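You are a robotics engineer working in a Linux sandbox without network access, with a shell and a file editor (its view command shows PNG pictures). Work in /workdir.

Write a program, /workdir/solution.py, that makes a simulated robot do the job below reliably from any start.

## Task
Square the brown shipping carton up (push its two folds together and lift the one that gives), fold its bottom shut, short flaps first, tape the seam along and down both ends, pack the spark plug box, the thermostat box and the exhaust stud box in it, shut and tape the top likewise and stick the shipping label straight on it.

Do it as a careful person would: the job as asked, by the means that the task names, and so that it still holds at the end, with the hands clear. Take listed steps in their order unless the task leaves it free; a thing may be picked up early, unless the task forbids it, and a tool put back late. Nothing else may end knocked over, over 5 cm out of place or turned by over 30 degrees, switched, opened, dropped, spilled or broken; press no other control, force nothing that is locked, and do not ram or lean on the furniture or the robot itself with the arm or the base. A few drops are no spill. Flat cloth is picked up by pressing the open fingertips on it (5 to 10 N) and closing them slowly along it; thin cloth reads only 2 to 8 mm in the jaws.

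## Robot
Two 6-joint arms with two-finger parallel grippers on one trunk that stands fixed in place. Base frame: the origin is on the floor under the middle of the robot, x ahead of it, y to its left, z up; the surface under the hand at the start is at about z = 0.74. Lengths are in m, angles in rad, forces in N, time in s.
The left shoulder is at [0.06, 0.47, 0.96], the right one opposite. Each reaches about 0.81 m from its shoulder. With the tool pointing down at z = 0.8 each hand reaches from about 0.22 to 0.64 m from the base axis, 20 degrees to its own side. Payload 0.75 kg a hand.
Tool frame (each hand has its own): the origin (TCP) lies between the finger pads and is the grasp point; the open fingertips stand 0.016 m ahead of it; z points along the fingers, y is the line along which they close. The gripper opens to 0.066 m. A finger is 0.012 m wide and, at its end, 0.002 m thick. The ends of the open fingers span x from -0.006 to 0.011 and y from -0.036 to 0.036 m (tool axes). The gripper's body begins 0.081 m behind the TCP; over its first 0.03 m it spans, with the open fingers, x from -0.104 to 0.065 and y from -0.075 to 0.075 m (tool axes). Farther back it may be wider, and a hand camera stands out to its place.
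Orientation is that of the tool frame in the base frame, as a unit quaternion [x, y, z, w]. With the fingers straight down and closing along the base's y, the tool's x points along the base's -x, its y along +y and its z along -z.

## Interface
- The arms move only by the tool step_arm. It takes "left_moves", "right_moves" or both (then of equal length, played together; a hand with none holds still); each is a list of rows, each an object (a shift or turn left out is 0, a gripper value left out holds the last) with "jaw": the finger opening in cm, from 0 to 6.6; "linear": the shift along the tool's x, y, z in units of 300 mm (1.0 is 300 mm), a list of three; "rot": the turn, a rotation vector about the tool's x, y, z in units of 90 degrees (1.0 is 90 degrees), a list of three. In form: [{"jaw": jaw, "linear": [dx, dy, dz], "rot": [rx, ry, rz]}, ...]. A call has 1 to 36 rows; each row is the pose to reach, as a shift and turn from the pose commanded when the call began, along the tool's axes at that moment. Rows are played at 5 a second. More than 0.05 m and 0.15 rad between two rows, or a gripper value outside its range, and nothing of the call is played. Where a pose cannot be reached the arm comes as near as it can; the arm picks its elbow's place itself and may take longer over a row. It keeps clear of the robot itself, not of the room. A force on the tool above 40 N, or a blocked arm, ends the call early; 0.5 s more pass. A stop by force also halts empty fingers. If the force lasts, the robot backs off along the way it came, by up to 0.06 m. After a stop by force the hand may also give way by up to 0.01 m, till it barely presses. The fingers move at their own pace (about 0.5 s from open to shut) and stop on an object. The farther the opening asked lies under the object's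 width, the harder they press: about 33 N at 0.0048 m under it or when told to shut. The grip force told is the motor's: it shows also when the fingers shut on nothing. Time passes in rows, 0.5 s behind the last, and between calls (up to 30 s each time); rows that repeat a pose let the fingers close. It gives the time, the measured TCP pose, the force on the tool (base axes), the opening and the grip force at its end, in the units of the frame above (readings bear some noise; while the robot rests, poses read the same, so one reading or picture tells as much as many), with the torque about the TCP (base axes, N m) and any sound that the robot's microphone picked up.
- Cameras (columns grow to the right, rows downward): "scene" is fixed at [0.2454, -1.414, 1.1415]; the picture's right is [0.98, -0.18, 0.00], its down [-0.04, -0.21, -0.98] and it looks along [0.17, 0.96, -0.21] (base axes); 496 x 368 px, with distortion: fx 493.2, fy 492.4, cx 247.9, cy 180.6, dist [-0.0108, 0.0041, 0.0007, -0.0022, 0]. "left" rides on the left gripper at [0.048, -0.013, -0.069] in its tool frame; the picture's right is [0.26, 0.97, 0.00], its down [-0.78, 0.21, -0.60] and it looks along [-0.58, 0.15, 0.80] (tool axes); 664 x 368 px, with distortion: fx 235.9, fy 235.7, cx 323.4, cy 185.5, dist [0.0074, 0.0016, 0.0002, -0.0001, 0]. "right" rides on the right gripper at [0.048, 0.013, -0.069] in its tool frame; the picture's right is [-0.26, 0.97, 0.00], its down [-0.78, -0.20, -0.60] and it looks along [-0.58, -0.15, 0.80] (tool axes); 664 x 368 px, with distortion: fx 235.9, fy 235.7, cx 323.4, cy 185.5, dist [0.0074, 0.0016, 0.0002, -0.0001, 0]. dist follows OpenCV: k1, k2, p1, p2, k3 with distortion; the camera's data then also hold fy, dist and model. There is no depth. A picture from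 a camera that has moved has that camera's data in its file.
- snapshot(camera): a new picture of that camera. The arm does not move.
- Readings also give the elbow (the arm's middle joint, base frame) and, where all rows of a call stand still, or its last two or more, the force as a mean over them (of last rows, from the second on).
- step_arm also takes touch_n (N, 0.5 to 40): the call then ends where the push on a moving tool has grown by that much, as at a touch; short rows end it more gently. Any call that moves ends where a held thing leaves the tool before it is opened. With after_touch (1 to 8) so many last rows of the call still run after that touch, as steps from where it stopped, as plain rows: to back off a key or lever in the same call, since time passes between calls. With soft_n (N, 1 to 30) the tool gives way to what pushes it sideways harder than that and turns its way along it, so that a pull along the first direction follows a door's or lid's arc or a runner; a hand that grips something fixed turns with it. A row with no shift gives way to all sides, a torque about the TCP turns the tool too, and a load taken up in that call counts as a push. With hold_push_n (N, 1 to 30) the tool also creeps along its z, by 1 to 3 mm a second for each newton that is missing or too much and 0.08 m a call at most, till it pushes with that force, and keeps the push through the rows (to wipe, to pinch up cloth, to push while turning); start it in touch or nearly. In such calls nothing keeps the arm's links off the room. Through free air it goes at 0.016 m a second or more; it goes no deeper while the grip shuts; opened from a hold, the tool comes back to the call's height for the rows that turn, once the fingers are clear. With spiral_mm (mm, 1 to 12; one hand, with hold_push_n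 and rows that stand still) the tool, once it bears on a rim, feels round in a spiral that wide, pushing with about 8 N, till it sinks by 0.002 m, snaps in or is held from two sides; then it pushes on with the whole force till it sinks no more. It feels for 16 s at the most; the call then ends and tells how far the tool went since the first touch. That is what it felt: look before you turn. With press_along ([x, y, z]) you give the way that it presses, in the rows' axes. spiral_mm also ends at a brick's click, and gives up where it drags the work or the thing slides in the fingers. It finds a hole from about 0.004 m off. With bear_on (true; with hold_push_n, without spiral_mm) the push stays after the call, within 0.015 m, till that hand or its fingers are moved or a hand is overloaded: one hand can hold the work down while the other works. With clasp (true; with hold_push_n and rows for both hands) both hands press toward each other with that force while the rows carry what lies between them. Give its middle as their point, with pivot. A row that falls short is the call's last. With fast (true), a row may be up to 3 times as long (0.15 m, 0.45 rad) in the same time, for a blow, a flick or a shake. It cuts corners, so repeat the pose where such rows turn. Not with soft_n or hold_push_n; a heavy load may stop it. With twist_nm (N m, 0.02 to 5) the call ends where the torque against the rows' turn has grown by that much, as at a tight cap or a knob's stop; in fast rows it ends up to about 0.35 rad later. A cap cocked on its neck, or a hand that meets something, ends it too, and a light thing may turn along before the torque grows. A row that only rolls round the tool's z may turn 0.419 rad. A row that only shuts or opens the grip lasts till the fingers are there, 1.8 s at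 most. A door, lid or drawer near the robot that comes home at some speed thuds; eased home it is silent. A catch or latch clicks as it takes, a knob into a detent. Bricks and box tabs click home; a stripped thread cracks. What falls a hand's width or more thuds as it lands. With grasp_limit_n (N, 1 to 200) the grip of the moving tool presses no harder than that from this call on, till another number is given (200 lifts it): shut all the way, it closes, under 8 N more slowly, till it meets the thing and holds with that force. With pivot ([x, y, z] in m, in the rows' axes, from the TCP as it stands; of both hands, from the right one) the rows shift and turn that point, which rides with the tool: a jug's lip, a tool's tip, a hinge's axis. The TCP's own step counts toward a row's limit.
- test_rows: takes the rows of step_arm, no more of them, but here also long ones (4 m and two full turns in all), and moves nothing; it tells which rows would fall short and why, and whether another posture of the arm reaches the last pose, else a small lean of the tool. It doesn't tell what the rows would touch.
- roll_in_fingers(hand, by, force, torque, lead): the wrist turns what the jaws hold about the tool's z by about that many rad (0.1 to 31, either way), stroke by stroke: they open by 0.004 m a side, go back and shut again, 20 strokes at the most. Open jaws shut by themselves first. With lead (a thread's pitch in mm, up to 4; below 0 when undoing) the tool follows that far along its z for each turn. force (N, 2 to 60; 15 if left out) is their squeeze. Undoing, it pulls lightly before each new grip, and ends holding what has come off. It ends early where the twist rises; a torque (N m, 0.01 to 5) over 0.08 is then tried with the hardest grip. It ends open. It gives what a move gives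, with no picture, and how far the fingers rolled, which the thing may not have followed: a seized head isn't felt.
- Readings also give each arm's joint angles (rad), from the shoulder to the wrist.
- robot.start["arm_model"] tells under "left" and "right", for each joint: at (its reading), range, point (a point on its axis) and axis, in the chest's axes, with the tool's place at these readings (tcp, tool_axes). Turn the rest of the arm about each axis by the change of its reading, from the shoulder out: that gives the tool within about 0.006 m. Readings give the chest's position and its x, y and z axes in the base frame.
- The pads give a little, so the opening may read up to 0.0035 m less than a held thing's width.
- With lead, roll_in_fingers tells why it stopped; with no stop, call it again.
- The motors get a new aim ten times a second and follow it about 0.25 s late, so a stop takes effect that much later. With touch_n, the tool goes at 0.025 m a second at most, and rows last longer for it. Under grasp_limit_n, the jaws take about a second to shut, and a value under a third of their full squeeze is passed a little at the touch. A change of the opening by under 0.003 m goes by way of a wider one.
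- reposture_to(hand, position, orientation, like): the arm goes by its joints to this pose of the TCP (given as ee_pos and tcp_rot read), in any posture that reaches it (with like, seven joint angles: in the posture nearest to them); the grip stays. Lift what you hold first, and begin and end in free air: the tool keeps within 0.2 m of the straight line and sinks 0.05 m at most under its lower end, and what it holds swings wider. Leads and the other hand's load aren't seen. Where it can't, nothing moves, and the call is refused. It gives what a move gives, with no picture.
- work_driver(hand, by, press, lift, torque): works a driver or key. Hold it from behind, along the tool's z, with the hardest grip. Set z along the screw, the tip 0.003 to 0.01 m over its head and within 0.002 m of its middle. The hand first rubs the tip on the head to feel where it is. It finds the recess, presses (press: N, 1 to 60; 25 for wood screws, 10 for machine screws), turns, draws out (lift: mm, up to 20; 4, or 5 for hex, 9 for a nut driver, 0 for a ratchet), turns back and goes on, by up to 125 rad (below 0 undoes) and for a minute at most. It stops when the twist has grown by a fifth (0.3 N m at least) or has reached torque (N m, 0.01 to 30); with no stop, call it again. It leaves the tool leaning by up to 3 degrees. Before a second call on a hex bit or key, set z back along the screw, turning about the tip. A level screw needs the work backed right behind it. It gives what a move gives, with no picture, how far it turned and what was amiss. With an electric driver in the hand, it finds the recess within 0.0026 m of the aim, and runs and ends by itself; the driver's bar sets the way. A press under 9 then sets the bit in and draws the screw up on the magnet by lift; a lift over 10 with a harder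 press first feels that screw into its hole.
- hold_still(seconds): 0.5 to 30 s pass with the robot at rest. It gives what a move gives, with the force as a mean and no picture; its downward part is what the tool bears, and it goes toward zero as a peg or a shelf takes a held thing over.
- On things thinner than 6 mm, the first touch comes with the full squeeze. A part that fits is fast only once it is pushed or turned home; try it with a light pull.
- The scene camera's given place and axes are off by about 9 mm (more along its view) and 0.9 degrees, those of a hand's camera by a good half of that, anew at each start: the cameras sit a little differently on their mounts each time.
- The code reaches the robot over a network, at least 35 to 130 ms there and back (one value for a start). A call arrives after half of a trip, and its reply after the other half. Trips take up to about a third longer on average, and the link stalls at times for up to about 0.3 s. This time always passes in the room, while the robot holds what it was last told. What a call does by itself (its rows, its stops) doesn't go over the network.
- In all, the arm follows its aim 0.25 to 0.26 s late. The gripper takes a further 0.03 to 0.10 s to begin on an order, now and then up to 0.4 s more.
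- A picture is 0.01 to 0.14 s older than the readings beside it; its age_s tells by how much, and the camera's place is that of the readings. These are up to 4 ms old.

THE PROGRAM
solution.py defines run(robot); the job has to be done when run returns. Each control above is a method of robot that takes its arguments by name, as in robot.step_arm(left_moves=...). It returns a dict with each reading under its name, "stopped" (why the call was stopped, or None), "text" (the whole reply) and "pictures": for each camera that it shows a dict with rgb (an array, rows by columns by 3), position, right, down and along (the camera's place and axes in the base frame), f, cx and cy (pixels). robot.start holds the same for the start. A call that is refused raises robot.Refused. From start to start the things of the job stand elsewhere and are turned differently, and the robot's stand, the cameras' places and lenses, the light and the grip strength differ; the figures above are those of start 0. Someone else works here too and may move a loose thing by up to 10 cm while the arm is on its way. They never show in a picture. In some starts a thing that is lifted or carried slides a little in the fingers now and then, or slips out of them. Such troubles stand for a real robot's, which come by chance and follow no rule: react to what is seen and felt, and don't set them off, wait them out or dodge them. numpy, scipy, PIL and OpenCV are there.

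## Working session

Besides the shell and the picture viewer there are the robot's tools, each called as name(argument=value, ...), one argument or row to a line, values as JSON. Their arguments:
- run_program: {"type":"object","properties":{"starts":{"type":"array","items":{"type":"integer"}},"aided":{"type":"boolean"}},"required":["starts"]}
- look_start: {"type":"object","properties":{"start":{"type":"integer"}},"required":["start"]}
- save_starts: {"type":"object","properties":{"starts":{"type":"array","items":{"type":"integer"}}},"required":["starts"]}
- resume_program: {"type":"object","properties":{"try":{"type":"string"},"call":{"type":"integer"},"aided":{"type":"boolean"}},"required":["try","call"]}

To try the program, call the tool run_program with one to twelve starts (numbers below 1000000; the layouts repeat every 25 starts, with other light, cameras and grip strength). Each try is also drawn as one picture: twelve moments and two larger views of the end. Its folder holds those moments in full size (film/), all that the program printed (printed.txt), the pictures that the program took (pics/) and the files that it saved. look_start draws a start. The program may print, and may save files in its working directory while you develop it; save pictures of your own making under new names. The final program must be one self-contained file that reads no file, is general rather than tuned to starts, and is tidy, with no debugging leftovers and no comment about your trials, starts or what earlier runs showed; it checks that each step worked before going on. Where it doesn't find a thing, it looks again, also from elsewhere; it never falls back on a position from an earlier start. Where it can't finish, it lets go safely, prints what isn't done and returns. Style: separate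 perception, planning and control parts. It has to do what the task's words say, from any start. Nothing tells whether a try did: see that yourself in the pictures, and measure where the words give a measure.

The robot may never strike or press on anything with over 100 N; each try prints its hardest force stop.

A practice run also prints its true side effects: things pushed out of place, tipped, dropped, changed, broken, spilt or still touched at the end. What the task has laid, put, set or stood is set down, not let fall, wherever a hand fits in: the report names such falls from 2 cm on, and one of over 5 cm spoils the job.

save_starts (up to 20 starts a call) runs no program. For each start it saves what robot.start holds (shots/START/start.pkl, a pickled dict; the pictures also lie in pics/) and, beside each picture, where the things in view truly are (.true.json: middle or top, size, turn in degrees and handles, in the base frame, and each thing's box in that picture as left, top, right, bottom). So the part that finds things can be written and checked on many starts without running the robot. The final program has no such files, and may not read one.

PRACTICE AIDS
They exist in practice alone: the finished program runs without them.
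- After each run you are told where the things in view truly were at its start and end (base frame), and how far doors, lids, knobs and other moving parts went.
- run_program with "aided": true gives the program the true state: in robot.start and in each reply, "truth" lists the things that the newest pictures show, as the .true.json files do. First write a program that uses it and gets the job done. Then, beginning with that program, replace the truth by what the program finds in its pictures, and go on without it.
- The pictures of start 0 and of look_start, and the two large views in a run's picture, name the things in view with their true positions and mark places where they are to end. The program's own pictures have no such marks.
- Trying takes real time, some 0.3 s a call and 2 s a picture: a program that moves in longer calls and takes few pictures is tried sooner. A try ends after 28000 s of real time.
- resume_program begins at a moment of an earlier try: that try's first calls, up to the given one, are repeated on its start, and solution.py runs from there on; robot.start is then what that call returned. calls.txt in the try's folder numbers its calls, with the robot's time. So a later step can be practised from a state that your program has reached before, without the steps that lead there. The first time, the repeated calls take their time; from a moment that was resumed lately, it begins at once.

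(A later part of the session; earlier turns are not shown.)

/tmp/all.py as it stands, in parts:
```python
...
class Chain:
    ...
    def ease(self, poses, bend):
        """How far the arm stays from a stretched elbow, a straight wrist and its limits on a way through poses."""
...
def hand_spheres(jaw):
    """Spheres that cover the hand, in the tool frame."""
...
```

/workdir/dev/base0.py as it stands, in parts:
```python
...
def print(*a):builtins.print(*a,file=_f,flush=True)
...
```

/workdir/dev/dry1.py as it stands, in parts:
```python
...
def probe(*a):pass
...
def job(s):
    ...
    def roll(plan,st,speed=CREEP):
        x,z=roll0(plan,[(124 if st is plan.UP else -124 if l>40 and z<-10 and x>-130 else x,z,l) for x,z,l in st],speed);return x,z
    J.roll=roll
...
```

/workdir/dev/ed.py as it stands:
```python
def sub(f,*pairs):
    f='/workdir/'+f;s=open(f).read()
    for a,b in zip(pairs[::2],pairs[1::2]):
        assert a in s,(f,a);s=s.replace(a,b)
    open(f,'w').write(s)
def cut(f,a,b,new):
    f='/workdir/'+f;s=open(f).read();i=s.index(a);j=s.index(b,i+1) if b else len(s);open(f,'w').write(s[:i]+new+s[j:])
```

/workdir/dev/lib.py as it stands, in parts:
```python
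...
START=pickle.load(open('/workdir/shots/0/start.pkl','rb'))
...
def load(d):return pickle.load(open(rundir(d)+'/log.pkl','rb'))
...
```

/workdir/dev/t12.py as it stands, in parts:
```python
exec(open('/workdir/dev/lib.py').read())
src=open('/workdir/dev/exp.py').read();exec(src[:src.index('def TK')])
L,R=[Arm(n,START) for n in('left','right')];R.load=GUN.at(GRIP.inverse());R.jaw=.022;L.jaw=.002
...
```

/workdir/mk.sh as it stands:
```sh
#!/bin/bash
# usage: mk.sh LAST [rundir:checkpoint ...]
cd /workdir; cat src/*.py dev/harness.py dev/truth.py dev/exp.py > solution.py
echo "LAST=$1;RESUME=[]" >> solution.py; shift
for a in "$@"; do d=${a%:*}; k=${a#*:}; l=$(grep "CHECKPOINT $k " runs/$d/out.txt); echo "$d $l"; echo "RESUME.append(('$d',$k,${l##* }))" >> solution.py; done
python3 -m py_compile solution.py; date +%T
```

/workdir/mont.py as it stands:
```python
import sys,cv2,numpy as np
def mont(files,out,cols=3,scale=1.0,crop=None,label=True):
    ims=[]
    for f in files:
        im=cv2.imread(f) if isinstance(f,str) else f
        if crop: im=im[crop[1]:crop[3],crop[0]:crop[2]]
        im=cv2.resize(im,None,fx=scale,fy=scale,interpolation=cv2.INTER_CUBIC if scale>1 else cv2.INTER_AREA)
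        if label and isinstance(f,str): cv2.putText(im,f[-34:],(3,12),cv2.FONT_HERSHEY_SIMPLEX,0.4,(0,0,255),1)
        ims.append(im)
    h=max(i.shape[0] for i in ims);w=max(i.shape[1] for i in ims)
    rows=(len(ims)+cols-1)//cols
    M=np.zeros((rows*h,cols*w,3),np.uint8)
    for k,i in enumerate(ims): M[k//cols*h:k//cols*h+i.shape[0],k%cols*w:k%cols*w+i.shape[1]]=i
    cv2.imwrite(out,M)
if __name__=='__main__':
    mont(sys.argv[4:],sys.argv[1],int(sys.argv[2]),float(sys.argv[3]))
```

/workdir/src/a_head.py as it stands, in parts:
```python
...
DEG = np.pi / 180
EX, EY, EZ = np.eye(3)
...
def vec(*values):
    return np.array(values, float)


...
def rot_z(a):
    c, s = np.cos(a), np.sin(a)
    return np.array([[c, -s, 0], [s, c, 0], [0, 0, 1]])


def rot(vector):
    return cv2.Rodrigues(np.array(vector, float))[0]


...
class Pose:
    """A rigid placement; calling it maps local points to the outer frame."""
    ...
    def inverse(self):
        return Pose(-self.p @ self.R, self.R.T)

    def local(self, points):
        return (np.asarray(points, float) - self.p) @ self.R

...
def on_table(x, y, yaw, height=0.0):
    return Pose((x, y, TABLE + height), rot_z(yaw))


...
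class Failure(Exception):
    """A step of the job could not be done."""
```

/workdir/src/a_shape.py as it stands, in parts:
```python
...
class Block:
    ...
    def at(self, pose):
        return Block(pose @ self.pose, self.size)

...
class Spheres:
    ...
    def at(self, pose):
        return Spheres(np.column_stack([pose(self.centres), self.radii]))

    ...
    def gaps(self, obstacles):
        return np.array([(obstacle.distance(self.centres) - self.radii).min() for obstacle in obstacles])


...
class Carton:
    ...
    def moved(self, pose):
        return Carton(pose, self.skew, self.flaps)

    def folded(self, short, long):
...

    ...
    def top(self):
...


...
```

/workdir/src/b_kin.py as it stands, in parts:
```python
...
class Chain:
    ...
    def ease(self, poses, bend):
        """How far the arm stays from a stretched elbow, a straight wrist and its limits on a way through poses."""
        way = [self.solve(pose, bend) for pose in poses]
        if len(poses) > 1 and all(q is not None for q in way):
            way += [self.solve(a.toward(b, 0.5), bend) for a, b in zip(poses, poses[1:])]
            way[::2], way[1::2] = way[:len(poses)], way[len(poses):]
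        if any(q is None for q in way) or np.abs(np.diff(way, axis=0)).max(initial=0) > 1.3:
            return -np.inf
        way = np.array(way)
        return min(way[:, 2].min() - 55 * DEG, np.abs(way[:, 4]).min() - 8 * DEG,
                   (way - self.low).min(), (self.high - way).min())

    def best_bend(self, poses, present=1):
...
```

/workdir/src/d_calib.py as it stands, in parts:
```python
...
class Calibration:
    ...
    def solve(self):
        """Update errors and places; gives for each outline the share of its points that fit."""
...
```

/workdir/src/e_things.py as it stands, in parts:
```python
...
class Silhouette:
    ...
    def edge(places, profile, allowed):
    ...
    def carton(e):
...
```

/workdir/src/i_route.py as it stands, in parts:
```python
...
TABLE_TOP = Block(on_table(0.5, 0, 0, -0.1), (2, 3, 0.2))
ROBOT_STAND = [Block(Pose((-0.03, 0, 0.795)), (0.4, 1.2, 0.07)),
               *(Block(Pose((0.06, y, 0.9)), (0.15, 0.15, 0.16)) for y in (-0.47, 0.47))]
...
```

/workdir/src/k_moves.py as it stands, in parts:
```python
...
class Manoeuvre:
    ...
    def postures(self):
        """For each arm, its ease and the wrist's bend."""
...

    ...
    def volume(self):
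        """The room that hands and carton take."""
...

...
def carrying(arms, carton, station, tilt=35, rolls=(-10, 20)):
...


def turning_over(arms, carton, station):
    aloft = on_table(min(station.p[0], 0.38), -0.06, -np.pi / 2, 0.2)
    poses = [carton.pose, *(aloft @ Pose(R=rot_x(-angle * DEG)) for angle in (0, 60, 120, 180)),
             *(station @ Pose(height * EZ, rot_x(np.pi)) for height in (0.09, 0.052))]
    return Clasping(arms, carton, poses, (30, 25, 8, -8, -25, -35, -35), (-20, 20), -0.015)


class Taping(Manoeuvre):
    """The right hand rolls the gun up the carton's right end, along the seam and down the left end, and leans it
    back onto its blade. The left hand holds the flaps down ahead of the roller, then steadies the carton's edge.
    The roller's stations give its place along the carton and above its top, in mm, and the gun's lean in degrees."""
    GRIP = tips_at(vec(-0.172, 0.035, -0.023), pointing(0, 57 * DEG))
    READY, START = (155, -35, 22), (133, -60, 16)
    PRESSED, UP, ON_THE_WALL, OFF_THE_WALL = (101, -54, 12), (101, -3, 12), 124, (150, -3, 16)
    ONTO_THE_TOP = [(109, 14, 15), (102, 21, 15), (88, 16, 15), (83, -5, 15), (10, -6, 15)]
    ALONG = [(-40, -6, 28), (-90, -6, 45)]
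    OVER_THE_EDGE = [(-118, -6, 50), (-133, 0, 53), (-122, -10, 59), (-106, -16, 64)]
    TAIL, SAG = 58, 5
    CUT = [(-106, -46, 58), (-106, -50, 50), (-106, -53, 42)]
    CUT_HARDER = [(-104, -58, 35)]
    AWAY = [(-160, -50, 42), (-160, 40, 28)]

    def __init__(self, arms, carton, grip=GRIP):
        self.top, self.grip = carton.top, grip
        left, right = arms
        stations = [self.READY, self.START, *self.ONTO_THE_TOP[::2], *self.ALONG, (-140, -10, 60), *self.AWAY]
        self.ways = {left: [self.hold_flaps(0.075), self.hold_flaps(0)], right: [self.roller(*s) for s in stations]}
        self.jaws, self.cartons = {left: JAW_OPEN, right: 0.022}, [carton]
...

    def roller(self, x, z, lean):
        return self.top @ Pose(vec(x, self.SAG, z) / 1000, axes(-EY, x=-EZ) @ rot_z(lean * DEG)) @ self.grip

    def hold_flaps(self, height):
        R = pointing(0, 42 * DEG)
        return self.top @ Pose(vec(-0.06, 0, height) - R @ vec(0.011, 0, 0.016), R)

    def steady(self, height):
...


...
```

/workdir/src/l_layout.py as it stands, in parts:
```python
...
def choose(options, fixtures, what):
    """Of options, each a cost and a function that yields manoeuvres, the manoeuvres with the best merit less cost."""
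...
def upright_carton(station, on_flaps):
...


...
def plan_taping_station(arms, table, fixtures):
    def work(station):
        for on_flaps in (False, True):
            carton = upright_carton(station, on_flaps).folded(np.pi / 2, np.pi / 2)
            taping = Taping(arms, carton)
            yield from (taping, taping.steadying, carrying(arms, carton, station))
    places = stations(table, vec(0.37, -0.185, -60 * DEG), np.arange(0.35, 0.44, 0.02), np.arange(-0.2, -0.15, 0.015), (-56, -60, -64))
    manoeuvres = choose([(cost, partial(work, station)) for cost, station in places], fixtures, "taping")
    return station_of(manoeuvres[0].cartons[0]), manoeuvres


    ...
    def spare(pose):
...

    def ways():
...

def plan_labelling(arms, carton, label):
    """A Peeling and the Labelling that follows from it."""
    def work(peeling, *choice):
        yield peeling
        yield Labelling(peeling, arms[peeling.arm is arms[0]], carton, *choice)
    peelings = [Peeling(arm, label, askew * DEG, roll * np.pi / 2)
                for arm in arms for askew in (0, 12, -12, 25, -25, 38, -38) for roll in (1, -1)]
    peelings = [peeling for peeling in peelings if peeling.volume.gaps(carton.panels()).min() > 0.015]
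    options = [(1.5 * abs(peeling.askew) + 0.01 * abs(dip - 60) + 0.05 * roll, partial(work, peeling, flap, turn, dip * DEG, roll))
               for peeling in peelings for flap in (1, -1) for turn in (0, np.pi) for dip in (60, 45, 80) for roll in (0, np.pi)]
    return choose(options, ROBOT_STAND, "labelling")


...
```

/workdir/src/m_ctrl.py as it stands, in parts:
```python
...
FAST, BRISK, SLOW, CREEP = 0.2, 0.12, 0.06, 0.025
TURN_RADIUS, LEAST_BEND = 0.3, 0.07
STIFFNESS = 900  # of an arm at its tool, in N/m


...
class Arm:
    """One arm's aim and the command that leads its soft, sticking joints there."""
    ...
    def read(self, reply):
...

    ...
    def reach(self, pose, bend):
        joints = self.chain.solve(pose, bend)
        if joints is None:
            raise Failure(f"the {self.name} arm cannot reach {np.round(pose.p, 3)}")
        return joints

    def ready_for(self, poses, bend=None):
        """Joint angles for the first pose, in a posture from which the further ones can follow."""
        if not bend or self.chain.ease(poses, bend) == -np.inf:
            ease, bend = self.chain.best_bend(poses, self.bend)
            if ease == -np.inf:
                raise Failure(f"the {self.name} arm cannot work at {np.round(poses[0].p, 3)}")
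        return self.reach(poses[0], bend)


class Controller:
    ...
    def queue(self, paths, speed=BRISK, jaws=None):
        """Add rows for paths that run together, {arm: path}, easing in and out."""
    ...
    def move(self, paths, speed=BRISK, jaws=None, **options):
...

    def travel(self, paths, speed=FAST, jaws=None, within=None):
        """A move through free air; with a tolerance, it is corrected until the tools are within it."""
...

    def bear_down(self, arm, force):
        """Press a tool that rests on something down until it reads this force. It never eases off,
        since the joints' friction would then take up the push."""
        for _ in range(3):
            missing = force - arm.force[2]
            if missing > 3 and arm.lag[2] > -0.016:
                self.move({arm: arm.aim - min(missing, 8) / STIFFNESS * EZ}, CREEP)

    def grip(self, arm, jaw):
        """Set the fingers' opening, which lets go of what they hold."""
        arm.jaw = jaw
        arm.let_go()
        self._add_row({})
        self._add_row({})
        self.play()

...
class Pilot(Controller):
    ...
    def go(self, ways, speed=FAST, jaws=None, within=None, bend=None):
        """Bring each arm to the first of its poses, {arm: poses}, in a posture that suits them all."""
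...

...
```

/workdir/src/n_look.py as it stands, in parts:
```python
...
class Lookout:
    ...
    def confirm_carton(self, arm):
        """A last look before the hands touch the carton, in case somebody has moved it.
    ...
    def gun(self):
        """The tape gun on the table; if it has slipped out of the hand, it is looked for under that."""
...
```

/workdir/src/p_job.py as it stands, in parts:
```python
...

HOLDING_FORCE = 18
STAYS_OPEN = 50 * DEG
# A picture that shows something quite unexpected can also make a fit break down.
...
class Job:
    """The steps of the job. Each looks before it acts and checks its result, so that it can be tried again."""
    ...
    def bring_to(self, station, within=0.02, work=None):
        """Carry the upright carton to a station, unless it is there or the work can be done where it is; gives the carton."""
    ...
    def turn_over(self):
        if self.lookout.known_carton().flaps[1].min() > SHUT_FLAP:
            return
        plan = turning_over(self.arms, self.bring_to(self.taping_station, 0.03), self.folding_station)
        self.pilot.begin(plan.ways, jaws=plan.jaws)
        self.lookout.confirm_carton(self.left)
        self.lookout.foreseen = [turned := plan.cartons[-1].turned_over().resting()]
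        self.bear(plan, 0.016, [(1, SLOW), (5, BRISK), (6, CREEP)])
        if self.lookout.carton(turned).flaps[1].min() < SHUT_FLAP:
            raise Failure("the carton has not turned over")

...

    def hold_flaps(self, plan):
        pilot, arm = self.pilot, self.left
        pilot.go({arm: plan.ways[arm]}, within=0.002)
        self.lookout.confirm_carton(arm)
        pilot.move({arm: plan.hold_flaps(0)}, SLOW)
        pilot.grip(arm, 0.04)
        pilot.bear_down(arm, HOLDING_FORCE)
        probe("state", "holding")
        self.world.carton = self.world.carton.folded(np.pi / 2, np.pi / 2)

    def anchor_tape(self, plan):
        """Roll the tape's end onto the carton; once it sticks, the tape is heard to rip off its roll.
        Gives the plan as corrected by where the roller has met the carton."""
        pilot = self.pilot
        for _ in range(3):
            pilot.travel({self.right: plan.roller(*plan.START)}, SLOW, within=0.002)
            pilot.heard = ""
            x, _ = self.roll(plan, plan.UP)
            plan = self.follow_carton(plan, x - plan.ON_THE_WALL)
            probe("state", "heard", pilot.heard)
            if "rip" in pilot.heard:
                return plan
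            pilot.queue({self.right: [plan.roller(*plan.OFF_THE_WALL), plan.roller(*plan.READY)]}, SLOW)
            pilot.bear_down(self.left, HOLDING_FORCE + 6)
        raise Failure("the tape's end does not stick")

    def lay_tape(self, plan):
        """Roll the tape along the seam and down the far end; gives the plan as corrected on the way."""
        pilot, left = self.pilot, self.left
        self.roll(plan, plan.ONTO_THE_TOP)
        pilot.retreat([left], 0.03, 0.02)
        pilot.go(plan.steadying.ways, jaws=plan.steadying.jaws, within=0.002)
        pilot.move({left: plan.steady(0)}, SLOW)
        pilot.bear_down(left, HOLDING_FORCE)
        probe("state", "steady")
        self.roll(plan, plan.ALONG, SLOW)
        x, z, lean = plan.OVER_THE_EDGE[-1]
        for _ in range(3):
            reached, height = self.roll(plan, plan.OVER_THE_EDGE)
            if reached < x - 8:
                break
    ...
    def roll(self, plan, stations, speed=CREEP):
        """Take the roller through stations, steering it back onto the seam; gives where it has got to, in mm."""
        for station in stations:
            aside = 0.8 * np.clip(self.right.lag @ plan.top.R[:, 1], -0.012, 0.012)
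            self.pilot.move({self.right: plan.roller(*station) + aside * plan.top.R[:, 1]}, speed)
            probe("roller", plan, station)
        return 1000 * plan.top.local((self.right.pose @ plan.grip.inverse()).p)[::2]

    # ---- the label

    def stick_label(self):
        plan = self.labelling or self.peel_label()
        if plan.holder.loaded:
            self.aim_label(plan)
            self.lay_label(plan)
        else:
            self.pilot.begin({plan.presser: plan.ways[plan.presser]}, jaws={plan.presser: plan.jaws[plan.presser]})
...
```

```bash
cd /workdir; cat > /tmp/e.py <<'E'
exec(open('/workdir/dev/ed.py').read())
sub('src/l_layout.py','vec(0.37, -0.185, -60 * DEG), np.arange(0.35, 0.44, 0.02), np.arange(-0.2, -0.15, 0.015), (-56, -60, -64))','vec(0.36, -0.165, -57 * DEG), np.arange(0.34, 0.45, 0.02), (-0.195, -0.18, -0.165, -0.15), (-54, -57, -60, -63))')
cut('src/m_ctrl.py','    def bear_down(','    def grip(','')
sub('src/m_ctrl.py','STIFFNESS = 900  # of an arm at its tool, in N/m\n','')
sub('src/p_job.py','HOLDING_FORCE = 18\n','')
sub('src/k_moves.py','    TAIL, SAG = 58, 5\n','    TAIL, SAG = 58, 5\n    FIRMLY, STRETCHED = -0.042, 48 * DEG\n',
'''    def roller(self, x, z, lean):
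''','''    def within_reach(self, arm, x, z, lean):
        """The pose for a station or, if that would stretch the elbow until its friction passes for a collision, short of it."""
        for short in range(0, 60, 3):
            pose = self.roller(x + short, z, lean)
            joints = arm.chain.solve(pose, arm.bend)
            if joints is not None and joints[2] > self.STRETCHED:
                return pose
        return self.roller(x, z, lean)

    def roller(self, x, z, lean):
''')
cut('src/p_job.py','    def hold_flaps(','    # ---- the label','''    def hold_flaps(self, plan):
        pilot, arm = self.pilot, self.left
        pilot.go({arm: plan.ways[arm]}, within=0.002)
        self.lookout.confirm_carton(arm)
        pilot.move({arm: plan.hold_flaps(0)}, SLOW)
        pilot.grip(arm, 0.04)
        pilot.move({arm: plan.hold_flaps(plan.FIRMLY)}, CREEP)
        probe("state", "holding")
        self.world.carton = self.world.carton.folded(np.pi / 2, np.pi / 2)

    def anchor_tape(self, plan):
        """Roll the tape's end onto the carton; once it sticks, the tape is heard to rip off its roll.
        Gives the plan as corrected by where the roller has met the carton."""
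        pilot = self.pilot
        for _ in range(3):
            pilot.travel({self.right: plan.roller(*plan.START)}, SLOW, within=0.002)
            pilot.heard = ""
            x, _ = self.roll(plan, [plan.PRESSED])
            plan = self.follow_carton(plan, x - plan.ON_THE_WALL)
            self.roll(plan, [plan.UP])
            probe("state", "heard", pilot.heard)
            if "rip" in pilot.heard:
                return plan
            pilot.queue({self.right: [plan.roller(*plan.OFF_THE_WALL), plan.roller(*plan.READY)]}, SLOW)
        raise Failure("the tape's end does not stick")

    def lay_tape(self, plan):
        """Roll the tape along the seam and down the far end; gives the plan as corrected on the way."""
        self.roll(plan, plan.ONTO_THE_TOP)
        self.steady_carton(plan)
        _, on_top = self.roll(plan, plan.ALONG, SLOW)
        for _ in range(3):
            _, height = self.roll(plan, plan.OVER_THE_EDGE)
            if height < on_top - 8:
                break
            plan = self.follow_carton(plan, -12)
        x, z, lean = plan.OVER_THE_EDGE[-1]
        while height > 3 - plan.TAIL and z > -plan.TAIL:
            z -= min(12, height + plan.TAIL)
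            _, height = self.roll(plan, [(x, z, lean)])
        return plan

    def steady_carton(self, plan):
        """Take the left hand out of the gun's way and press it on the carton's edge."""
        pilot, arm = self.pilot, self.left
        pilot.move({arm: plan.hold_flaps(0.02) @ Pose(-0.03 * EZ)})
        pilot.go(plan.steadying.ways, jaws=plan.steadying.jaws, within=0.002)
        pilot.queue({arm: plan.steady(0)}, SLOW)
        with suppress(Blocked):
            pilot.move({arm: plan.steady(plan.FIRMLY)}, CREEP)
        probe("state", "steady")

    def cut_tape(self, plan):
        pilot = self.pilot
        self.roll(plan, plan.CUT)
        if "snap" not in pilot.heard:
            self.roll(plan, plan.CUT_HARDER)
        self.roll(plan, plan.AWAY[:1])
        pilot.move({self.right: plan.roller(*plan.AWAY[1])})
        pilot.move({self.left: plan.steady(0.03)})

    def follow_carton(self, plan, shift):
        """The plan for a carton that stands farther along its length by so many mm."""
        self.world.carton = carton = self.world.carton.moved(self.world.carton.pose @ Pose(shift / 1000 * EX))
        return Taping(self.arms, carton, plan.grip)

    def roll(self, plan, stations, speed=CREEP):
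        """Take the roller through stations, steering it back onto the seam; gives where it has got to, in mm.
        It carries on after a stop, since the tape ties the gun to the carton until it is cut."""
        arm, across = self.right, plan.top.R[:, 1]
        for station in stations:
            aside = 0.8 * np.clip(arm.lag @ across, -0.012, 0.012)
            with suppress(Blocked):
                self.pilot.move({arm: plan.within_reach(arm, *station) + aside * across}, speed)
            if not arm.held_width:
                raise Failure("the tape gun has slipped out of the fingers")
            probe("roller", plan, station)
        return 1000 * plan.top.local((arm.pose @ plan.grip.inverse()).p)[::2]

''')
sub('src/k_moves.py','(101, -3, 12), 124,','(101, -3, 12), 122,')
open('/workdir/dev/exp.py','w').write('''
_ts=Job.tape_seam
def tape_seam(self):
    self.taping_station=plan_taping_station(self.arms,self.world.table,self.world.furniture)[0];return _ts(self)
Job.tape_seam=tape_seam
''')
E
python3 /tmp/e.py; sed -i 's/124 if st is plan.UP else/122 if st[0] in(plan.UP,plan.PRESSED) else/' dev/dry1.py; export OMP_NUM_THREADS=1; python3 dev/dry1.py 3 15 19 21; ./mk.sh 14 049_start19:4 049_start13:4 049_start15:4 049_start0:4
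```

```text
049_start19 [174 312s] CHECKPOINT 4 311.8
049_start13 [178 313s] CHECKPOINT 4 312.6
049_start15 [176 325s] CHECKPOINT 4 324.9
049_start0 [161 284s] CHECKPOINT 4 284.1
03:20:16multiprocessing.pool.RemoteTraceback: 
"""
Traceback (most recent call last):
  File "/workdir/dev/dry1.py", line 45, in job
    out.insert(0,'merit %.1f %s'%(min(m.merit(w.furniture) for m in J.manoeuvres),' '.join(perr(p,Pose())[:-2] for p in(J.squaring_station,J.folding_station,J.taping_station,w.carton.pose))))
                                  ~~~^^^^^^^^^^^^^^^^^^^^^^^^^^^^^^^^^^^^^^^^^^^^
ValueError: min() iterable argument is empty
"""

The above exception was the direct cause of the following exception:

Traceback (most recent call last):
  File "/workdir/dev/dry1.py", line 47, in <module>
    print(*pmap(job,list(map(int,sys.argv[1:])) or sorted(int(f[:-4]) for f in os.listdir('/workdir/worlds'))),sep='\n')
           ~~~~^^^^^^^^^^^^^^^^^^^^^^^^^^^^^^^^^^^^^^^^^^^^^^^^^^^^^^^^^^^^^^^^^^^^^^^^^^^^^^^^^^^^^^^^^^^^^^^
  File "<string>", line 63, in pmap
ValueError: min() iterable argument is empty
```

```bash
cd /workdir; export OMP_NUM_THREADS=1; sed -i "s/^    out.insert(0,'merit/    if not J.manoeuvres:return str((s,out))\n    out.insert(0,'merit/" dev/dry1.py; python3 dev/dry1.py 3 15 19 21
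```

```text
3: 180 calls 103 pics 31 hops 0 cpu 20 merit -0.1 390,-180,-90 390,0,-67 400,-165,-60 400,-165,-60 END 5 reach:1989<<lambda>:1984<queue:2036<move:2093<roll:2813<roll:38<anchor_tape:2759<tape_seam:2701<insist:2407 Failure('the right arm cannot reach [ 0.473 -0.266  1.056]')
(15, ["TROUBLE Failure('there is no room or reach for folding') choose:1679<plan_folding_station:1717<lay_out:2444", "END 0 choose:1679<plan_folding_station:1717<lay_out:2444<insist:2407 Failure('there is no room or reach for folding')"])
(19, ["TROUBLE Failure('there is no room or reach for folding') choose:1679<plan_folding_station:1717<lay_out:2444", "END 0 choose:1679<plan_folding_station:1717<lay_out:2444<insist:2407 Failure('there is no room or reach for folding')"])
(21, ["TROUBLE Failure('there is no room or reach for folding') choose:1679<plan_folding_station:1717<lay_out:2444", "END 0 choose:1679<plan_folding_station:1717<lay_out:2444<insist:2407 Failure('there is no room or reach for folding')"])
```

```bash
cd /workdir; cat > /tmp/e.py <<'E'
exec(open('/workdir/dev/ed.py').read())
sub('src/b_kin.py','''        return min(way[:, 2].min() - 55 * DEG, np.abs(way[:, 4]).min() - 8 * DEG,
                   (way - self.low).min(), (self.high - way).min())
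''','''        spare = np.minimum(way - self.low, self.high - way)
        spare[:, 3::2] *= np.minimum(1, np.abs(way[:, 4:5]))  # the straighter the wrist, the faster its two rolls turn
        return min(way[:, 2].min() - 55 * DEG, np.abs(way[:, 4]).min() - 8 * DEG, spare.min())
''')
E
python3 /tmp/e.py; cat > /tmp/a.py <<'E'
exec(open('/workdir/dev/lib.py').read())
arms=[Arm(n,START) for n in('left','right')]
print(arms[0].chain.low/DEG,arms[0].chain.high/DEG)
for pl in[(.38,-.17,-63),(.36,-.165,-57),(.36,-.15,-57),(.36,-.165,-60),(.38,-.165,-57)]:
    st=on_table(pl[0],pl[1],pl[2]*DEG);K=upright_carton(st,1).folded(np.pi/2,np.pi/2);C=turning_over(arms,K,on_table(.36,0,-75*DEG))
    print(pl,[round(e/DEG,1) for e,_ in C.postures.values()])
    for b in(1,-1):
        Q=[arms[0].chain.solve(p,b) for p in C.ways[arms[0]]]
        print('  ',b,' '.join('--' if q is None else '%d/%d/%d'%tuple(q[3:]/DEG) for q in Q))
E
python3 /tmp/a.py
```

```text
[-167.5518  -96.5514    9.4486 -167.5518  -97.5518 -167.5518] [167.5518  62.5515 170.5518 167.5518 118.5513 167.5518]
(0.38, -0.17, -63) [np.float64(10.0), np.float64(13.9)]
   1 141/23/-128 142/23/-129 86/56/-103 109/75/-67 123/62/-12 84/57/80 101/44/60 108/46/51 106/48/47
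   -1 -38/-23/51 -37/-23/50 -93/-56/76 -70/-75/112 -- -95/-57/-99 -78/-44/-119 -71/-46/-128 -73/-48/-132
(0.36, -0.165, -57) [-inf, np.float64(10.6)]
   1 -- -- 86/56/-103 109/75/-67 123/62/-12 84/57/80 101/44/60 108/46/51 106/48/47
   -1 -4/-21/26 -7/-22/27 -93/-56/76 -70/-75/112 -- -95/-57/-99 -78/-44/-119 -71/-46/-128 -73/-48/-132
(0.36, -0.15, -57) [-inf, np.float64(11.5)]
   1 -- -- 86/56/-103 109/75/-67 123/62/-12 84/57/80 101/44/60 108/46/51 106/48/47
   -1 -6/-22/27 -8/-23/28 -93/-56/76 -70/-75/112 -- -95/-57/-99 -78/-44/-119 -71/-46/-128 -73/-48/-132
(0.36, -0.165, -60) [np.float64(2.4), np.float64(13.6)]
   1 161/22/-143 160/22/-143 86/56/-103 109/75/-67 123/62/-12 84/57/80 101/44/60 108/46/51 106/48/47
   -1 -18/-22/36 -19/-22/36 -93/-56/76 -70/-75/112 -- -95/-57/-99 -78/-44/-119 -71/-46/-128 -73/-48/-132
(0.38, -0.165, -57) [-inf, np.float64(7.7)]
   1 -- 166/21/-147 86/56/-103 109/75/-67 123/62/-12 84/57/80 101/44/60 108/46/51 106/48/47
   -1 -11/-20/31 -13/-21/32 -93/-56/76 -70/-75/112 -- -95/-57/-99 -78/-44/-119 -71/-46/-128 -73/-48/-132
```

```bash
cd /workdir; cat > /tmp/e.py <<'E'
exec(open('/workdir/dev/ed.py').read())
sub('src/k_moves.py','def turning_over(arms, carton, station):','def turning_over(arms, carton, station, roll=-20):','(-20, 20), -0.015)','(roll, 20), -0.015)')
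E
python3 /tmp/e.py; cat > /tmp/a.py <<'E'
exec(open('/workdir/dev/lib.py').read())
arms=[Arm(n,START) for n in('left','right')]
for goal in[(.36,0,-75),(.33,-.06,-59),(.39,0,-67),(.31,.02,-91)]:
  print(goal)
  for pl in[(.38,-.17,-63),(.36,-.165,-57),(.36,-.15,-52),(.34,-.165,-54),(.40,-.165,-60),goal]:
    st=on_table(pl[0],pl[1],pl[2]*DEG);K=upright_carton(st,1).folded(np.pi/2,np.pi/2)
    print('  ',pl,[' %.0f'%(turning_over(arms,K,on_table(*goal[:2],goal[2]*DEG),r).postures[arms[0]][0]/DEG) for r in(20,0,-20,-30,-40,-50,-60)], '%.0f'%(turning_over(arms,K,on_table(*goal[:2],goal[2]*DEG)).postures[arms[1]][0]/DEG))
E
python3 /tmp/a.py
```

```text
(0.36, 0, -75)
   (0.38, -0.17, -63) [' -inf', ' -inf', ' 10', ' 17', ' 24', ' 24', ' 21'] 14
   (0.36, -0.165, -57) [' -inf', ' -inf', ' -inf', ' 3', ' 9', ' 15', ' 20'] 11
   (0.36, -0.15, -52) [' -inf', ' -inf', ' -inf', ' -inf', ' 0', ' 5', ' 9'] 5
   (0.34, -0.165, -54) [' -inf', ' -inf', ' -inf', ' -inf', ' 0', ' 5', ' 9'] 10
   (0.4, -0.165, -60) [' -inf', ' -inf', ' 8', ' 15', ' 21', ' 24', ' 21'] 6
   (0.36, 0, -75) [' -inf', ' 9', ' 31', ' 30', ' 28', ' 25', ' 21'] 19
(0.33, -0.06, -59)
   (0.38, -0.17, -63) [' -inf', ' -inf', ' 4', ' 13', ' 22', ' 24', ' 21'] 14
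   (0.36, -0.165, -57) [' -inf', ' -inf', ' -inf', ' 3', ' 9', ' 15', ' 20'] 11
   (0.36, -0.15, -52) [' -inf', ' -inf', ' -inf', ' -inf', ' 0', ' 5', ' 9'] 5
   (0.34, -0.165, -54) [' -inf', ' -inf', ' -inf', ' -inf', ' 0', ' 5', ' 9'] 10
   (0.4, -0.165, -60) [' -inf', ' -inf', ' 4', ' 13', ' 21', ' 24', ' 21'] 6
   (0.33, -0.06, -59) [' -inf', ' -inf', ' 2', ' 10', ' 18', ' 25', ' 24'] 14
(0.39, 0, -67)
   (0.38, -0.17, -63) [' -inf', ' -inf', ' 10', ' 17', ' 24', ' 24', ' 21'] 8
   (0.36, -0.165, -57) [' -inf', ' -inf', ' -inf', ' 3', ' 9', ' 15', ' 20'] 8
   (0.36, -0.15, -52) [' -inf', ' -inf', ' -inf', ' -inf', ' 0', ' 5', ' 9'] 5
   (0.34, -0.165, -54) [' -inf', ' -inf', ' -inf', ' -inf', ' 0', ' 5', ' 9'] 8
   (0.4, -0.165, -60) [' -inf', ' -inf', ' 8', ' 15', ' 21', ' 24', ' 21'] 6
   (0.39, 0, -67) [' -inf', ' 4', ' 29', ' 28', ' 27', ' 25', ' 22'] 8
(0.31, 0.02, -91)
   (0.38, -0.17, -63) [' -inf', ' -inf', ' 10', ' 17', ' 24', ' 22', ' 18'] 14
   (0.36, -0.165, -57) [' -inf', ' -inf', ' -inf', ' 3', ' 9', ' 15', ' 18'] 11
   (0.36, -0.15, -52) [' -inf', ' -inf', ' -inf', ' -inf', ' 0', ' 5', ' 9'] 5
   (0.34, -0.165, -54) [' -inf', ' -inf', ' -inf', ' -inf', ' 0', ' 5', ' 9'] 10
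   (0.4, -0.165, -60) [' -inf', ' -inf', ' 8', ' 15', ' 21', ' 22', ' 18'] 6
   (0.31, 0.02, -91) [' -inf', ' 18', ' 32', ' 29', ' 26', ' 22', ' 18'] 25
```

```bash
cd /workdir; cat > /tmp/e.py <<'E'
exec(open('/workdir/dev/ed.py').read())
sub('src/k_moves.py','def turning_over(arms, carton, station, roll=-20):','def turning_over(arms, carton, station, roll=-40):')
sub('src/l_layout.py','def plan_labelling(arms, carton, label):','''def plan_turning(arms, fixtures, carton, station):
    def work(roll):
        yield turning_over(arms, carton, station, roll)
    return choose([(-0.01 * (roll + 20), partial(work, roll)) for roll in range(-20, -61, -10)], fixtures, "turning over")[0]


def plan_labelling(arms, carton, label):''')
sub('src/p_job.py','plan = turning_over(self.arms, self.bring_to(self.taping_station, 0.03), self.folding_station)','plan = plan_turning(self.arms, self.world.things, self.bring_to(self.taping_station, 0.03), self.folding_station)')
E
python3 /tmp/e.py; cat > /tmp/a.py <<'E'
exec(open('/workdir/dev/lib.py').read())
arms=[Arm(n,START) for n in('left','right')]
K=upright_carton(on_table(.36,-.165,-57*DEG),1).folded(np.pi/2,np.pi/2)
for r in(-20,-40,-60):
    C=turning_over(arms,K,on_table(.36,0,-75*DEG),r)
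    print(r,[round(hand_spheres(.06).at(p).gaps([TABLE_TOP])[0],3) for p in C.ways[arms[0]]],C.volume.gaps(ROBOT_STAND))
E
python3 /tmp/a.py;export OMP_NUM_THREADS=1;  python3 dev/dry1.py 3 15 19 21 6 11; ./mk.sh 14 049_start19:4 049_start13:4 049_start15:4 049_start0:4
```

```text
-20 [np.float64(0.137), np.float64(0.097), np.float64(0.162), np.float64(0.114), np.float64(0.123), np.float64(0.165), np.float64(0.081), np.float64(0.043), np.float64(0.043)] [0.0541 0.1587 0.1425]
-40 [np.float64(0.127), np.float64(0.087), np.float64(0.154), np.float64(0.108), np.float64(0.115), np.float64(0.165), np.float64(0.077), np.float64(0.039), np.float64(0.039)] [0.0582 0.1587 0.1454]
-60 [np.float64(0.102), np.float64(0.062), np.float64(0.13), np.float64(0.104), np.float64(0.113), np.float64(0.158), np.float64(0.056), np.float64(0.018), np.float64(0.018)] [0.0596 0.1587 0.1476]
3: 204 calls 114 pics 33 hops 0 cpu 23 merit -0.1 390,-180,-90 390,0,-67 400,-165,-60 400,-165,-60 END 5 reach:1996<<lambda>:1991<queue:2043<move:2100<roll:2820<roll:38<anchor_tape:2766<tape_seam:2708<insist:2414 Failure('the right arm cannot reach [ 0.473 -0.266  1.056]')
15: 751 calls 301 pics 75 hops 6 cpu 30 merit 0.1 335,-200,-84 360,0,-75 360,-165,-57 360,-165,-57
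19: 751 calls 308 pics 78 hops 6 cpu 43 merit 0.1 350,-180,-96 360,0,-75 360,-165,-57 360,-165,-57
21: 746 calls 303 pics 79 hops 6 cpu 31 merit 0.1 335,-220,-90 360,0,-75 360,-165,-57 360,-165,-57
6: 787 calls 321 pics 81 hops 10 cpu 49 merit 0.1 335,-180,-96 360,0,-75 360,-165,-57 360,80,-90
11: 773 calls 309 pics 78 hops 6 cpu 33 merit 0.1 335,-180,-90 360,0,-75 360,-165,-57 360,-165,-57
049_start19 [174 312s] CHECKPOINT 4 311.8
049_start13 [178 313s] CHECKPOINT 4 312.6
049_start15 [176 325s] CHECKPOINT 4 324.9
049_start0 [161 284s] CHECKPOINT 4 284.1
03:23:08
```

```bash
cd /workdir; cat > /tmp/a.py <<'E'
exec(open('/workdir/dev/lib.py').read())
arms=[Arm(n,START) for n in('left','right')];R=arms[1].chain
for pl in[(.40,-.165,-60),(.36,-.165,-57),(.375,-.175,-55)]:
  for tall in(1,0):
    st=on_table(pl[0],pl[1],pl[2]*DEG);K=upright_carton(st,tall).folded(np.pi/2,np.pi/2);T=Taping(arms,K)
    S=[T.READY,T.START,T.PRESSED,T.UP,*T.ONTO_THE_TOP[::2],*T.ALONG]
    print(pl,tall,T.postures[arms[1]][1])
    for b in(1,-1):print('  ',b,'%.1f'%(R.ease(T.ways[arms[1]],b)/DEG),' '.join('--' if q is None else '%d/%d/%d'%tuple(q[3:]/DEG) for q in [R.solve(T.roller(*s),b) for s in S]))
for s in(3,19,23,6):
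    W=pickle.load(open('worlds/%d.pkl'%s,'rb'));P=W.gun@Taping.GRIP
    for b in(1,-1):print(s,b,' '.join('--' if q is None else '%d/%d/%d'%tuple(q[3:]/DEG) for q in [R.solve(p,b) for p in (P@Pose(-.06*EZ),P,P+.06*EZ)]))
E
python3 /tmp/a.py; sed -n '50,120p' src/i_route.py
```

```text
(0.4, -0.165, -60) 1 1
   1 -0.6 -50/18/-147 -48/13/-145 -41/14/-147 -24/23/-164 -28/26/-164 -33/29/-157 -51/35/-133 -63/54/-126 -70/72/-132
   -1 -0.6 129/-18/32 131/-13/34 138/-14/32 155/-23/15 151/-26/15 146/-29/22 128/-35/46 116/-54/53 109/-72/47
(0.4, -0.165, -60) 0 1
   1 3.2 -102/14/-94 -122/11/-69 -111/10/-75 -55/11/-133 -52/15/-138 -56/18/-132 -71/28/-110 -73/49/-110 -74/68/-120
   -1 3.2 77/-14/85 57/-11/110 68/-10/104 124/-11/46 127/-15/41 123/-18/47 108/-28/69 106/-49/69 105/-68/59
(0.36, -0.165, -57) 1 -1
   1 1.5 -50/18/-148 -47/12/-145 -41/14/-147 -24/23/-165 -28/27/-164 -34/29/-156 -52/37/-131 -64/56/-124 -70/73/-129
   -1 4.9 129/-18/31 132/-12/34 138/-14/32 155/-23/14 151/-27/15 145/-29/23 127/-37/48 115/-56/55 109/-73/50
(0.36, -0.165, -57) 0 1
   1 3.1 -104/14/-92 -127/11/-65 -115/10/-71 -56/11/-132 -52/15/-138 -57/19/-131 -72/30/-107 -74/51/-108 -74/70/-117
   -1 3.1 75/-14/87 52/-11/114 64/-10/108 123/-11/47 127/-15/41 122/-19/48 107/-30/72 105/-51/71 105/-70/62
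(0.375, -0.175, -55) 1 -1
   1 -inf -37/13/-164 -- -- -- -- -- -48/32/-138 -64/51/-126 -71/70/-129
   -1 1.2 142/-13/15 154/-9/8 159/-11/8 -- 163/-24/1 155/-26/10 131/-32/41 115/-51/53 108/-70/50
(0.375, -0.175, -55) 0 1
   1 -2.6 -116/9/-83 -152/8/-44 -141/6/-50 -32/7/-159 -37/11/-156 -47/14/-144 -72/24/-111 -76/46/-108 -76/66/-116
   -1 -2.6 63/-9/96 27/-8/135 38/-6/129 147/-7/20 142/-11/23 132/-14/35 107/-24/68 103/-46/71 103/-66/63
3 1 79/17/-107 101/15/-127 65/17/-90
3 -1 -100/-17/72 -78/-15/52 -114/-17/89
19 1 93/22/-132 123/23/-158 86/19/-119
19 -1 -86/-22/47 -56/-23/21 -93/-19/60
23 1 143/13/-156 -- 131/8/-142
23 -1 -36/-13/23 -17/-23/5 -48/-8/37
6 1 68/30/-121 86/26/-136 65/29/-112
6 -1 -111/-30/58 -93/-26/43 -114/-29/67
        return np.linspace(0, 1, 3 + int(self.marks[-1] / 0.02))[1:-1]


def detours(chain, start, goal):
    """Joint angles by way of which the arm may get round things."""
    stops = []
    rest = chain.solve(rest_pose(chain))
    for q in (start, goal, (start + goal) / 2):
        tool = chain.tool(q)
        stops += [chain.solve(tool + lift * EZ - back * tool.R[:, 2], np.sign(q[4])) for lift, back in
                  ((0.05, 0), (0.12, 0), (0.22, 0), (0, 0.05), (0, 0.12), (0.08, 0.08), (0.18, 0.12))]
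        stops += [q - vec(0, 0.35, 0, 0, 0, 0), q - vec(0, 0.7, -0.3, 0, 0, 0), np.concatenate([rest[:3], q[3:]])]
    stops = np.array([q for q in stops if q is not None])
    scatter = np.random.default_rng(0).normal(size=(2,) + stops.shape) * 0.35 - vec(0, 0.15, 0, 0, 0, 0)
    stops = np.clip(np.vstack([stops, *(stops + scatter)]), chain.low, chain.high)
    outward = [chain.mirror @ (chain.links(q)[1] - chain.shoulder) @ direction(q[0]) for q in stops]
    return stops[(np.abs(stops[:, 4]) > 0.15) & (stops[:, 2] > 0.7) & (np.array(outward) > 0.1)]


def find_route(arm, goal, obstacles):
    """The shortest Route to the goal that keeps clear of the obstacles, or None."""
    ends = [(spheres, spheres.gaps(obstacles)) for spheres in (arm_spheres(arm, q) for q in (arm.joints, goal))]

    def clear(q):
        spheres = arm_spheres(arm, q)
        needed = [gaps - 0.004 + 0.12 * np.linalg.norm(spheres.centres - end.centres, axis=1).max() for end, gaps in ends]
        return (spheres.gaps(obstacles) > np.minimum(np.min(needed, 0), CLEARANCE)).all()

    def passable(*stops):
        leg = Route(*stops)
        return all(clear(leg(share)) for share in leg.shares())

    if passable(arm.joints, goal):
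        return Route(arm.joints, goal)
    stops = np.array([arm.joints, goal] + [q for q in detours(arm.chain, arm.joints, goal) if clear(q)])
    cost = np.linalg.norm((stops[:, None] - stops) * JOINT_LEVER, axis=2) + 0.08
    proven = set()
    for _ in range(1500):
        onward, legs = dijkstra(cost, indices=1, return_predecessors=True)[1], [(0, 0)]
        if onward[0] < 0:
            break
        while legs[-1][1] != 1:
            legs.append((legs[-1][1], onward[legs[-1][1]]))
        for a, b in legs[1:]:
            if (a, b) not in proven and not passable(stops[a], stops[b]):
                cost[a, b] = cost[b, a] = np.inf
                break
            proven.add((a, b))
        else:
            return Route(*[stops[b] for _, b in legs])
    return None


def plan_routes(arms, goals, obstacles):
    """Routes to the goals, {arm: joint angles}, as a list of stages in each of which the arms move together."""
    for order in (arms, arms[::-1]):
        routes, place = {}, {arm: arm.joints for arm in arms}
        for arm, other in (order, order[::-1]):
            if arm in goals:
                routes[arm] = find_route(arm, goals[arm], obstacles + [arm_spheres(other, place[other])])
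                place[arm] = goals[arm]
        if all(routes.values()):
            if len(routes) == 2:
                pairs = ([arm_spheres(arm, routes[arm](share)) for arm in arms] for share in np.linspace(0.1, 0.9, 25))
                if all(one.gaps([other])[0] > CLEARANCE for one, other in pairs):
                    return [routes]
            return [{arm: route} for arm, route in routes.items()]
    raise Failure("no free way for the arms")
```

```bash
cd /workdir; cat > /tmp/e.py <<'E'
exec(open('/workdir/dev/ed.py').read())
sub('src/l_layout.py','vec(0.36, -0.165, -57 * DEG), np.arange(0.34, 0.45, 0.02), (-0.195, -0.18, -0.165, -0.15), (-54, -57, -60, -63))','vec(0.36, -0.17, -59 * DEG), np.arange(0.34, 0.45, 0.02), np.arange(-0.2, -0.15, 0.015), (-56, -59, -62, -65))')
sub('src/m_ctrl.py','''        joints = self.chain.solve(pose, bend)
        if joints is None:
            raise Failure(f"the {self.name} arm cannot reach {np.round(pose.p, 3)}")
        return joints
''','''        """Joint angles for a pose; where the wrist would pass a limit, the tool is turned a little about the vertical."""
        for turn in sorted(range(-6, 7), key=abs):
            joints = self.chain.solve(Pose(pose.p, rot_z(turn * DEG) @ pose.R), bend)
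            if joints is not None and np.abs(joints - self.joints).max() < 250 * DEG:
                return joints
        raise Failure(f"the {self.name} arm cannot reach {np.round(pose.p, 3)}")
''','        return self.reach(poses[0], bend)','        return self.chain.solve(poses[0], bend)')
E
python3 /tmp/e.py; grep -n "\.reach(" src/*.py; export OMP_NUM_THREADS=1;  python3 dev/dry1.py 3 15 19 21; ./mk.sh 14 049_start19:4 049_start13:4 049_start15:4 049_start0:4
```

```text
src/j_grasp.py:18:    return min(arm_spheres(arm, arm.reach(pose, bend), jaw).gaps(obstacles).min() for pose in poses)
src/m_ctrl.py:105:        return lambda share: self.reach(path(share) + (1 - share) * offset, bend)
3: 0 calls 13 pics 2 hops 0 cpu 14 merit 0.0 390,-180,-90 390,0,-67 400,-185,-62 463,-249,-99 END 1 reach:1999<<genexpr>:1279<room:1279<grasps:1310<plan_packing:1318<packable:1849<plan_parking:1862<plan_clearing:1881<clear_table:2461<place_flat_carton:2507<square_up:2531<insist:2416 Failure('the left arm cannot reach [0.469 0.395 0.83 ]')
15: 0 calls 13 pics 2 hops 0 cpu 15 merit 0.2 335,-200,-84 360,0,-75 360,-155,-56 368,-216,-109 END 1 reach:1999<<genexpr>:1279<room:1279<grasps:1310<plan_packing:1318<packable:1849<plan_parking:1862<plan_clearing:1881<clear_table:2461<place_flat_carton:2507<square_up:2531<insist:2416 Failure('the left arm cannot reach [0.497 0.395 0.829]')
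19: 0 calls 13 pics 2 hops 0 cpu 26 merit 0.2 350,-180,-96 360,0,-75 360,-155,-56 360,-207,-104 END 1 reach:1999<<genexpr>:1279<room:1279<plan_parking:1861<plan_clearing:1881<clear_table:2461<place_flat_carton:2507<square_up:2531<insist:2416 Failure('the left arm cannot reach [0.247 0.38  0.826]')
21: 0 calls 13 pics 2 hops 0 cpu 16 merit 0.2 335,-220,-90 360,0,-75 360,-155,-56 426,-306,-68 END 1 reach:1999<<genexpr>:1279<room:1279<grasps:1310<plan_packing:1318<plan_clearing:1875<clear_table:2461<place_flat_carton:2507<square_up:2531<insist:2416 Failure('the left arm cannot reach [0.365 0.214 0.826]')
049_start19 [174 312s] CHECKPOINT 4 311.8
049_start13 [178 313s] CHECKPOINT 4 312.6
049_start15 [176 325s] CHECKPOINT 4 324.9
049_start0 [161 284s] CHECKPOINT 4 284.1
03:24:14
```

```bash
cd /workdir; sed -i 's/arm.reach(pose, bend), jaw)/arm.chain.solve(pose, bend), jaw)/' src/j_grasp.py; cat src/j_grasp.py | head -22; export OMP_NUM_THREADS=1;  python3 dev/dry1.py 3 15 19 21; ./mk.sh 14 049_start19:4 049_start13:4 049_start15:4 049_start0:4
```

```text
# =============================================================================
# Planning: taking and setting down the goods
# =============================================================================

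GRIP_DEPTH, HOVER = 0.02, 0.055
# Where the goods go, in the order of packing: along and across the carton, and their turn.
PACKING = {"spark plug box": (0, -0.038, 90 * DEG), "exhaust stud box": (0.041, 0.031, 0),
           "thermostat box": (-0.025, 0.032, 0)}


def room(arm, poses, obstacles, jaw=JAW_OPEN, least_ease=-5 * DEG):
    """The arm's smallest gap to the obstacles at these tool poses; -1 if it cannot take them with ease."""
    ease, bend = arm.chain.best_bend(poses, arm.bend)
    if ease < least_ease:
        return -1.0
    return min(arm_spheres(arm, arm.chain.solve(pose, bend), jaw).gaps(obstacles).min() for pose in poses)


class Grasp:
    """A way to take a box across its x axis. The tool may tilt and shift along the box, and may meet it
3: 204 calls 113 pics 33 hops 0 cpu 21 merit 0.0 390,-180,-90 390,0,-67 400,-185,-62 400,-185,-62 END 5 reach:1999<<lambda>:1991<queue:2045<move:2102<roll:2822<roll:38<anchor_tape:2768<tape_seam:2710<insist:2416 Failure('the right arm cannot reach [ 0.481 -0.311  1.1  ]')
15: 750 calls 301 pics 75 hops 6 cpu 29 merit 0.2 335,-200,-84 360,0,-75 360,-155,-56 360,-155,-56
19: 750 calls 308 pics 78 hops 6 cpu 40 merit 0.2 350,-180,-96 360,0,-75 360,-155,-56 360,-155,-56
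21: 746 calls 303 pics 79 hops 6 cpu 30 merit 0.2 335,-220,-90 360,0,-75 360,-155,-56 360,-155,-56
049_start19 [174 312s] CHECKPOINT 4 311.8
049_start13 [178 313s] CHECKPOINT 4 312.6
049_start15 [176 325s] CHECKPOINT 4 324.9
049_start0 [161 284s] CHECKPOINT 4 284.1
03:25:22
```

```bash
cd /workdir; cat > /tmp/a.py <<'E'
exec(open('/workdir/dev/lib.py').read())
arms=[Arm(n,START) for n in('left','right')];R=arms[1].chain
for pl in[(.40,-.185,-62),(.36,-.17,-59),(.36,-.155,-56),(.36,-.185,-62)]:
  for tall in(1,0):
    st=on_table(pl[0],pl[1],pl[2]*DEG);K=upright_carton(st,tall).folded(np.pi/2,np.pi/2);T=Taping(arms,K)
    S=[T.READY,T.START,T.PRESSED,(122,-3,12),T.UP,*T.ONTO_THE_TOP[::2]]
    b=T.postures[arms[1]][1]
    print(pl,tall,b,'%.1f'%(R.ease(T.ways[arms[1]],b)/DEG),' '.join('--' if q is None else '%d/%d/%d'%tuple(q[3:]/DEG) for q in [R.solve(T.roller(*s),b) for s in S]),'carry',['%.0f'%(carrying(arms,upright_carton(on_table(.36,0,-75*DEG),tall),st,t,(r,20)).postures[arms[0]][0]/DEG) for t,r in((35,-10),(35,-25),(35,-40),(28,-10),(28,-25))])
K=upright_carton(on_table(.4,-.185,-62*DEG),1).folded(np.pi/2,np.pi/2);T=Taping(arms,K);P=T.roller(122,-3,12);R.low[3:]=-4;R.high[3:]=4
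for ax in(EX,EY,EZ):print([(R.solve(Pose(P.p,rot(ax*t*DEG)@P.R),-1)[3:]/DEG).round() for t in(-4,0,4)])
E
python3 /tmp/a.py
```

```text
(0.4, -0.185, -62) 1 1 1.3 -50/18/-148 -47/12/-146 -40/14/-148 -- -24/23/-165 -27/26/-164 -33/29/-157 -52/36/-132 carry ['0', '12', '24', '9', '12']
(0.4, -0.185, -62) 0 1 2.9 -103/14/-93 -125/11/-66 -114/10/-73 -42/8/-148 -55/11/-133 -52/15/-138 -56/18/-132 -72/29/-108 carry ['7', '16', '15', '18', '10']
(0.36, -0.17, -59) 1 1 3.7 -53/20/-144 -52/14/-140 -45/16/-142 -- -28/24/-160 -31/28/-160 -37/31/-153 -54/39/-128 carry ['1', '8', '19', '13', '17']
(0.36, -0.17, -59) 0 1 5.1 -101/16/-93 -121/13/-69 -111/12/-75 -50/9/-139 -59/13/-127 -55/17/-133 -59/21/-128 -72/32/-106 carry ['11', '6', '17', '22', '21']
(0.36, -0.155, -56) 1 -1 5.0 129/-18/32 131/-13/34 138/-14/32 163/-21/4 154/-23/15 151/-27/15 145/-29/23 127/-36/48 carry ['3', '9', '14', '15', '18']
(0.36, -0.155, -56) 0 1 3.2 -103/14/-92 -125/11/-66 -114/10/-72 -43/8/-146 -56/11/-132 -53/15/-137 -57/19/-131 -72/30/-108 carry ['13', '18', '12', '23', '22']
(0.36, -0.185, -62) 1 1 3.8 -55/22/-141 -54/16/-136 -49/17/-137 -23/23/-166 -31/26/-156 -34/30/-156 -39/33/-149 -55/41/-126 carry ['-0', '10', '22', '11', '6']
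(0.36, -0.185, -62) 0 1 7.0 -99/18/-94 -117/15/-71 -107/14/-77 -54/11/-134 -62/15/-124 -58/19/-130 -61/23/-125 -72/34/-105 carry ['9', '11', '18', '20', '19']
[array([159., -25.,   7.]), array([164., -22.,   4.]), array([172., -19.,  -0.])]
[array([154., -17.,  13.]), array([164., -22.,   4.]), array([171., -27.,  -1.])]
[array([152., -24.,  19.]), array([164., -22.,   4.]), array([179., -21., -13.])]
```

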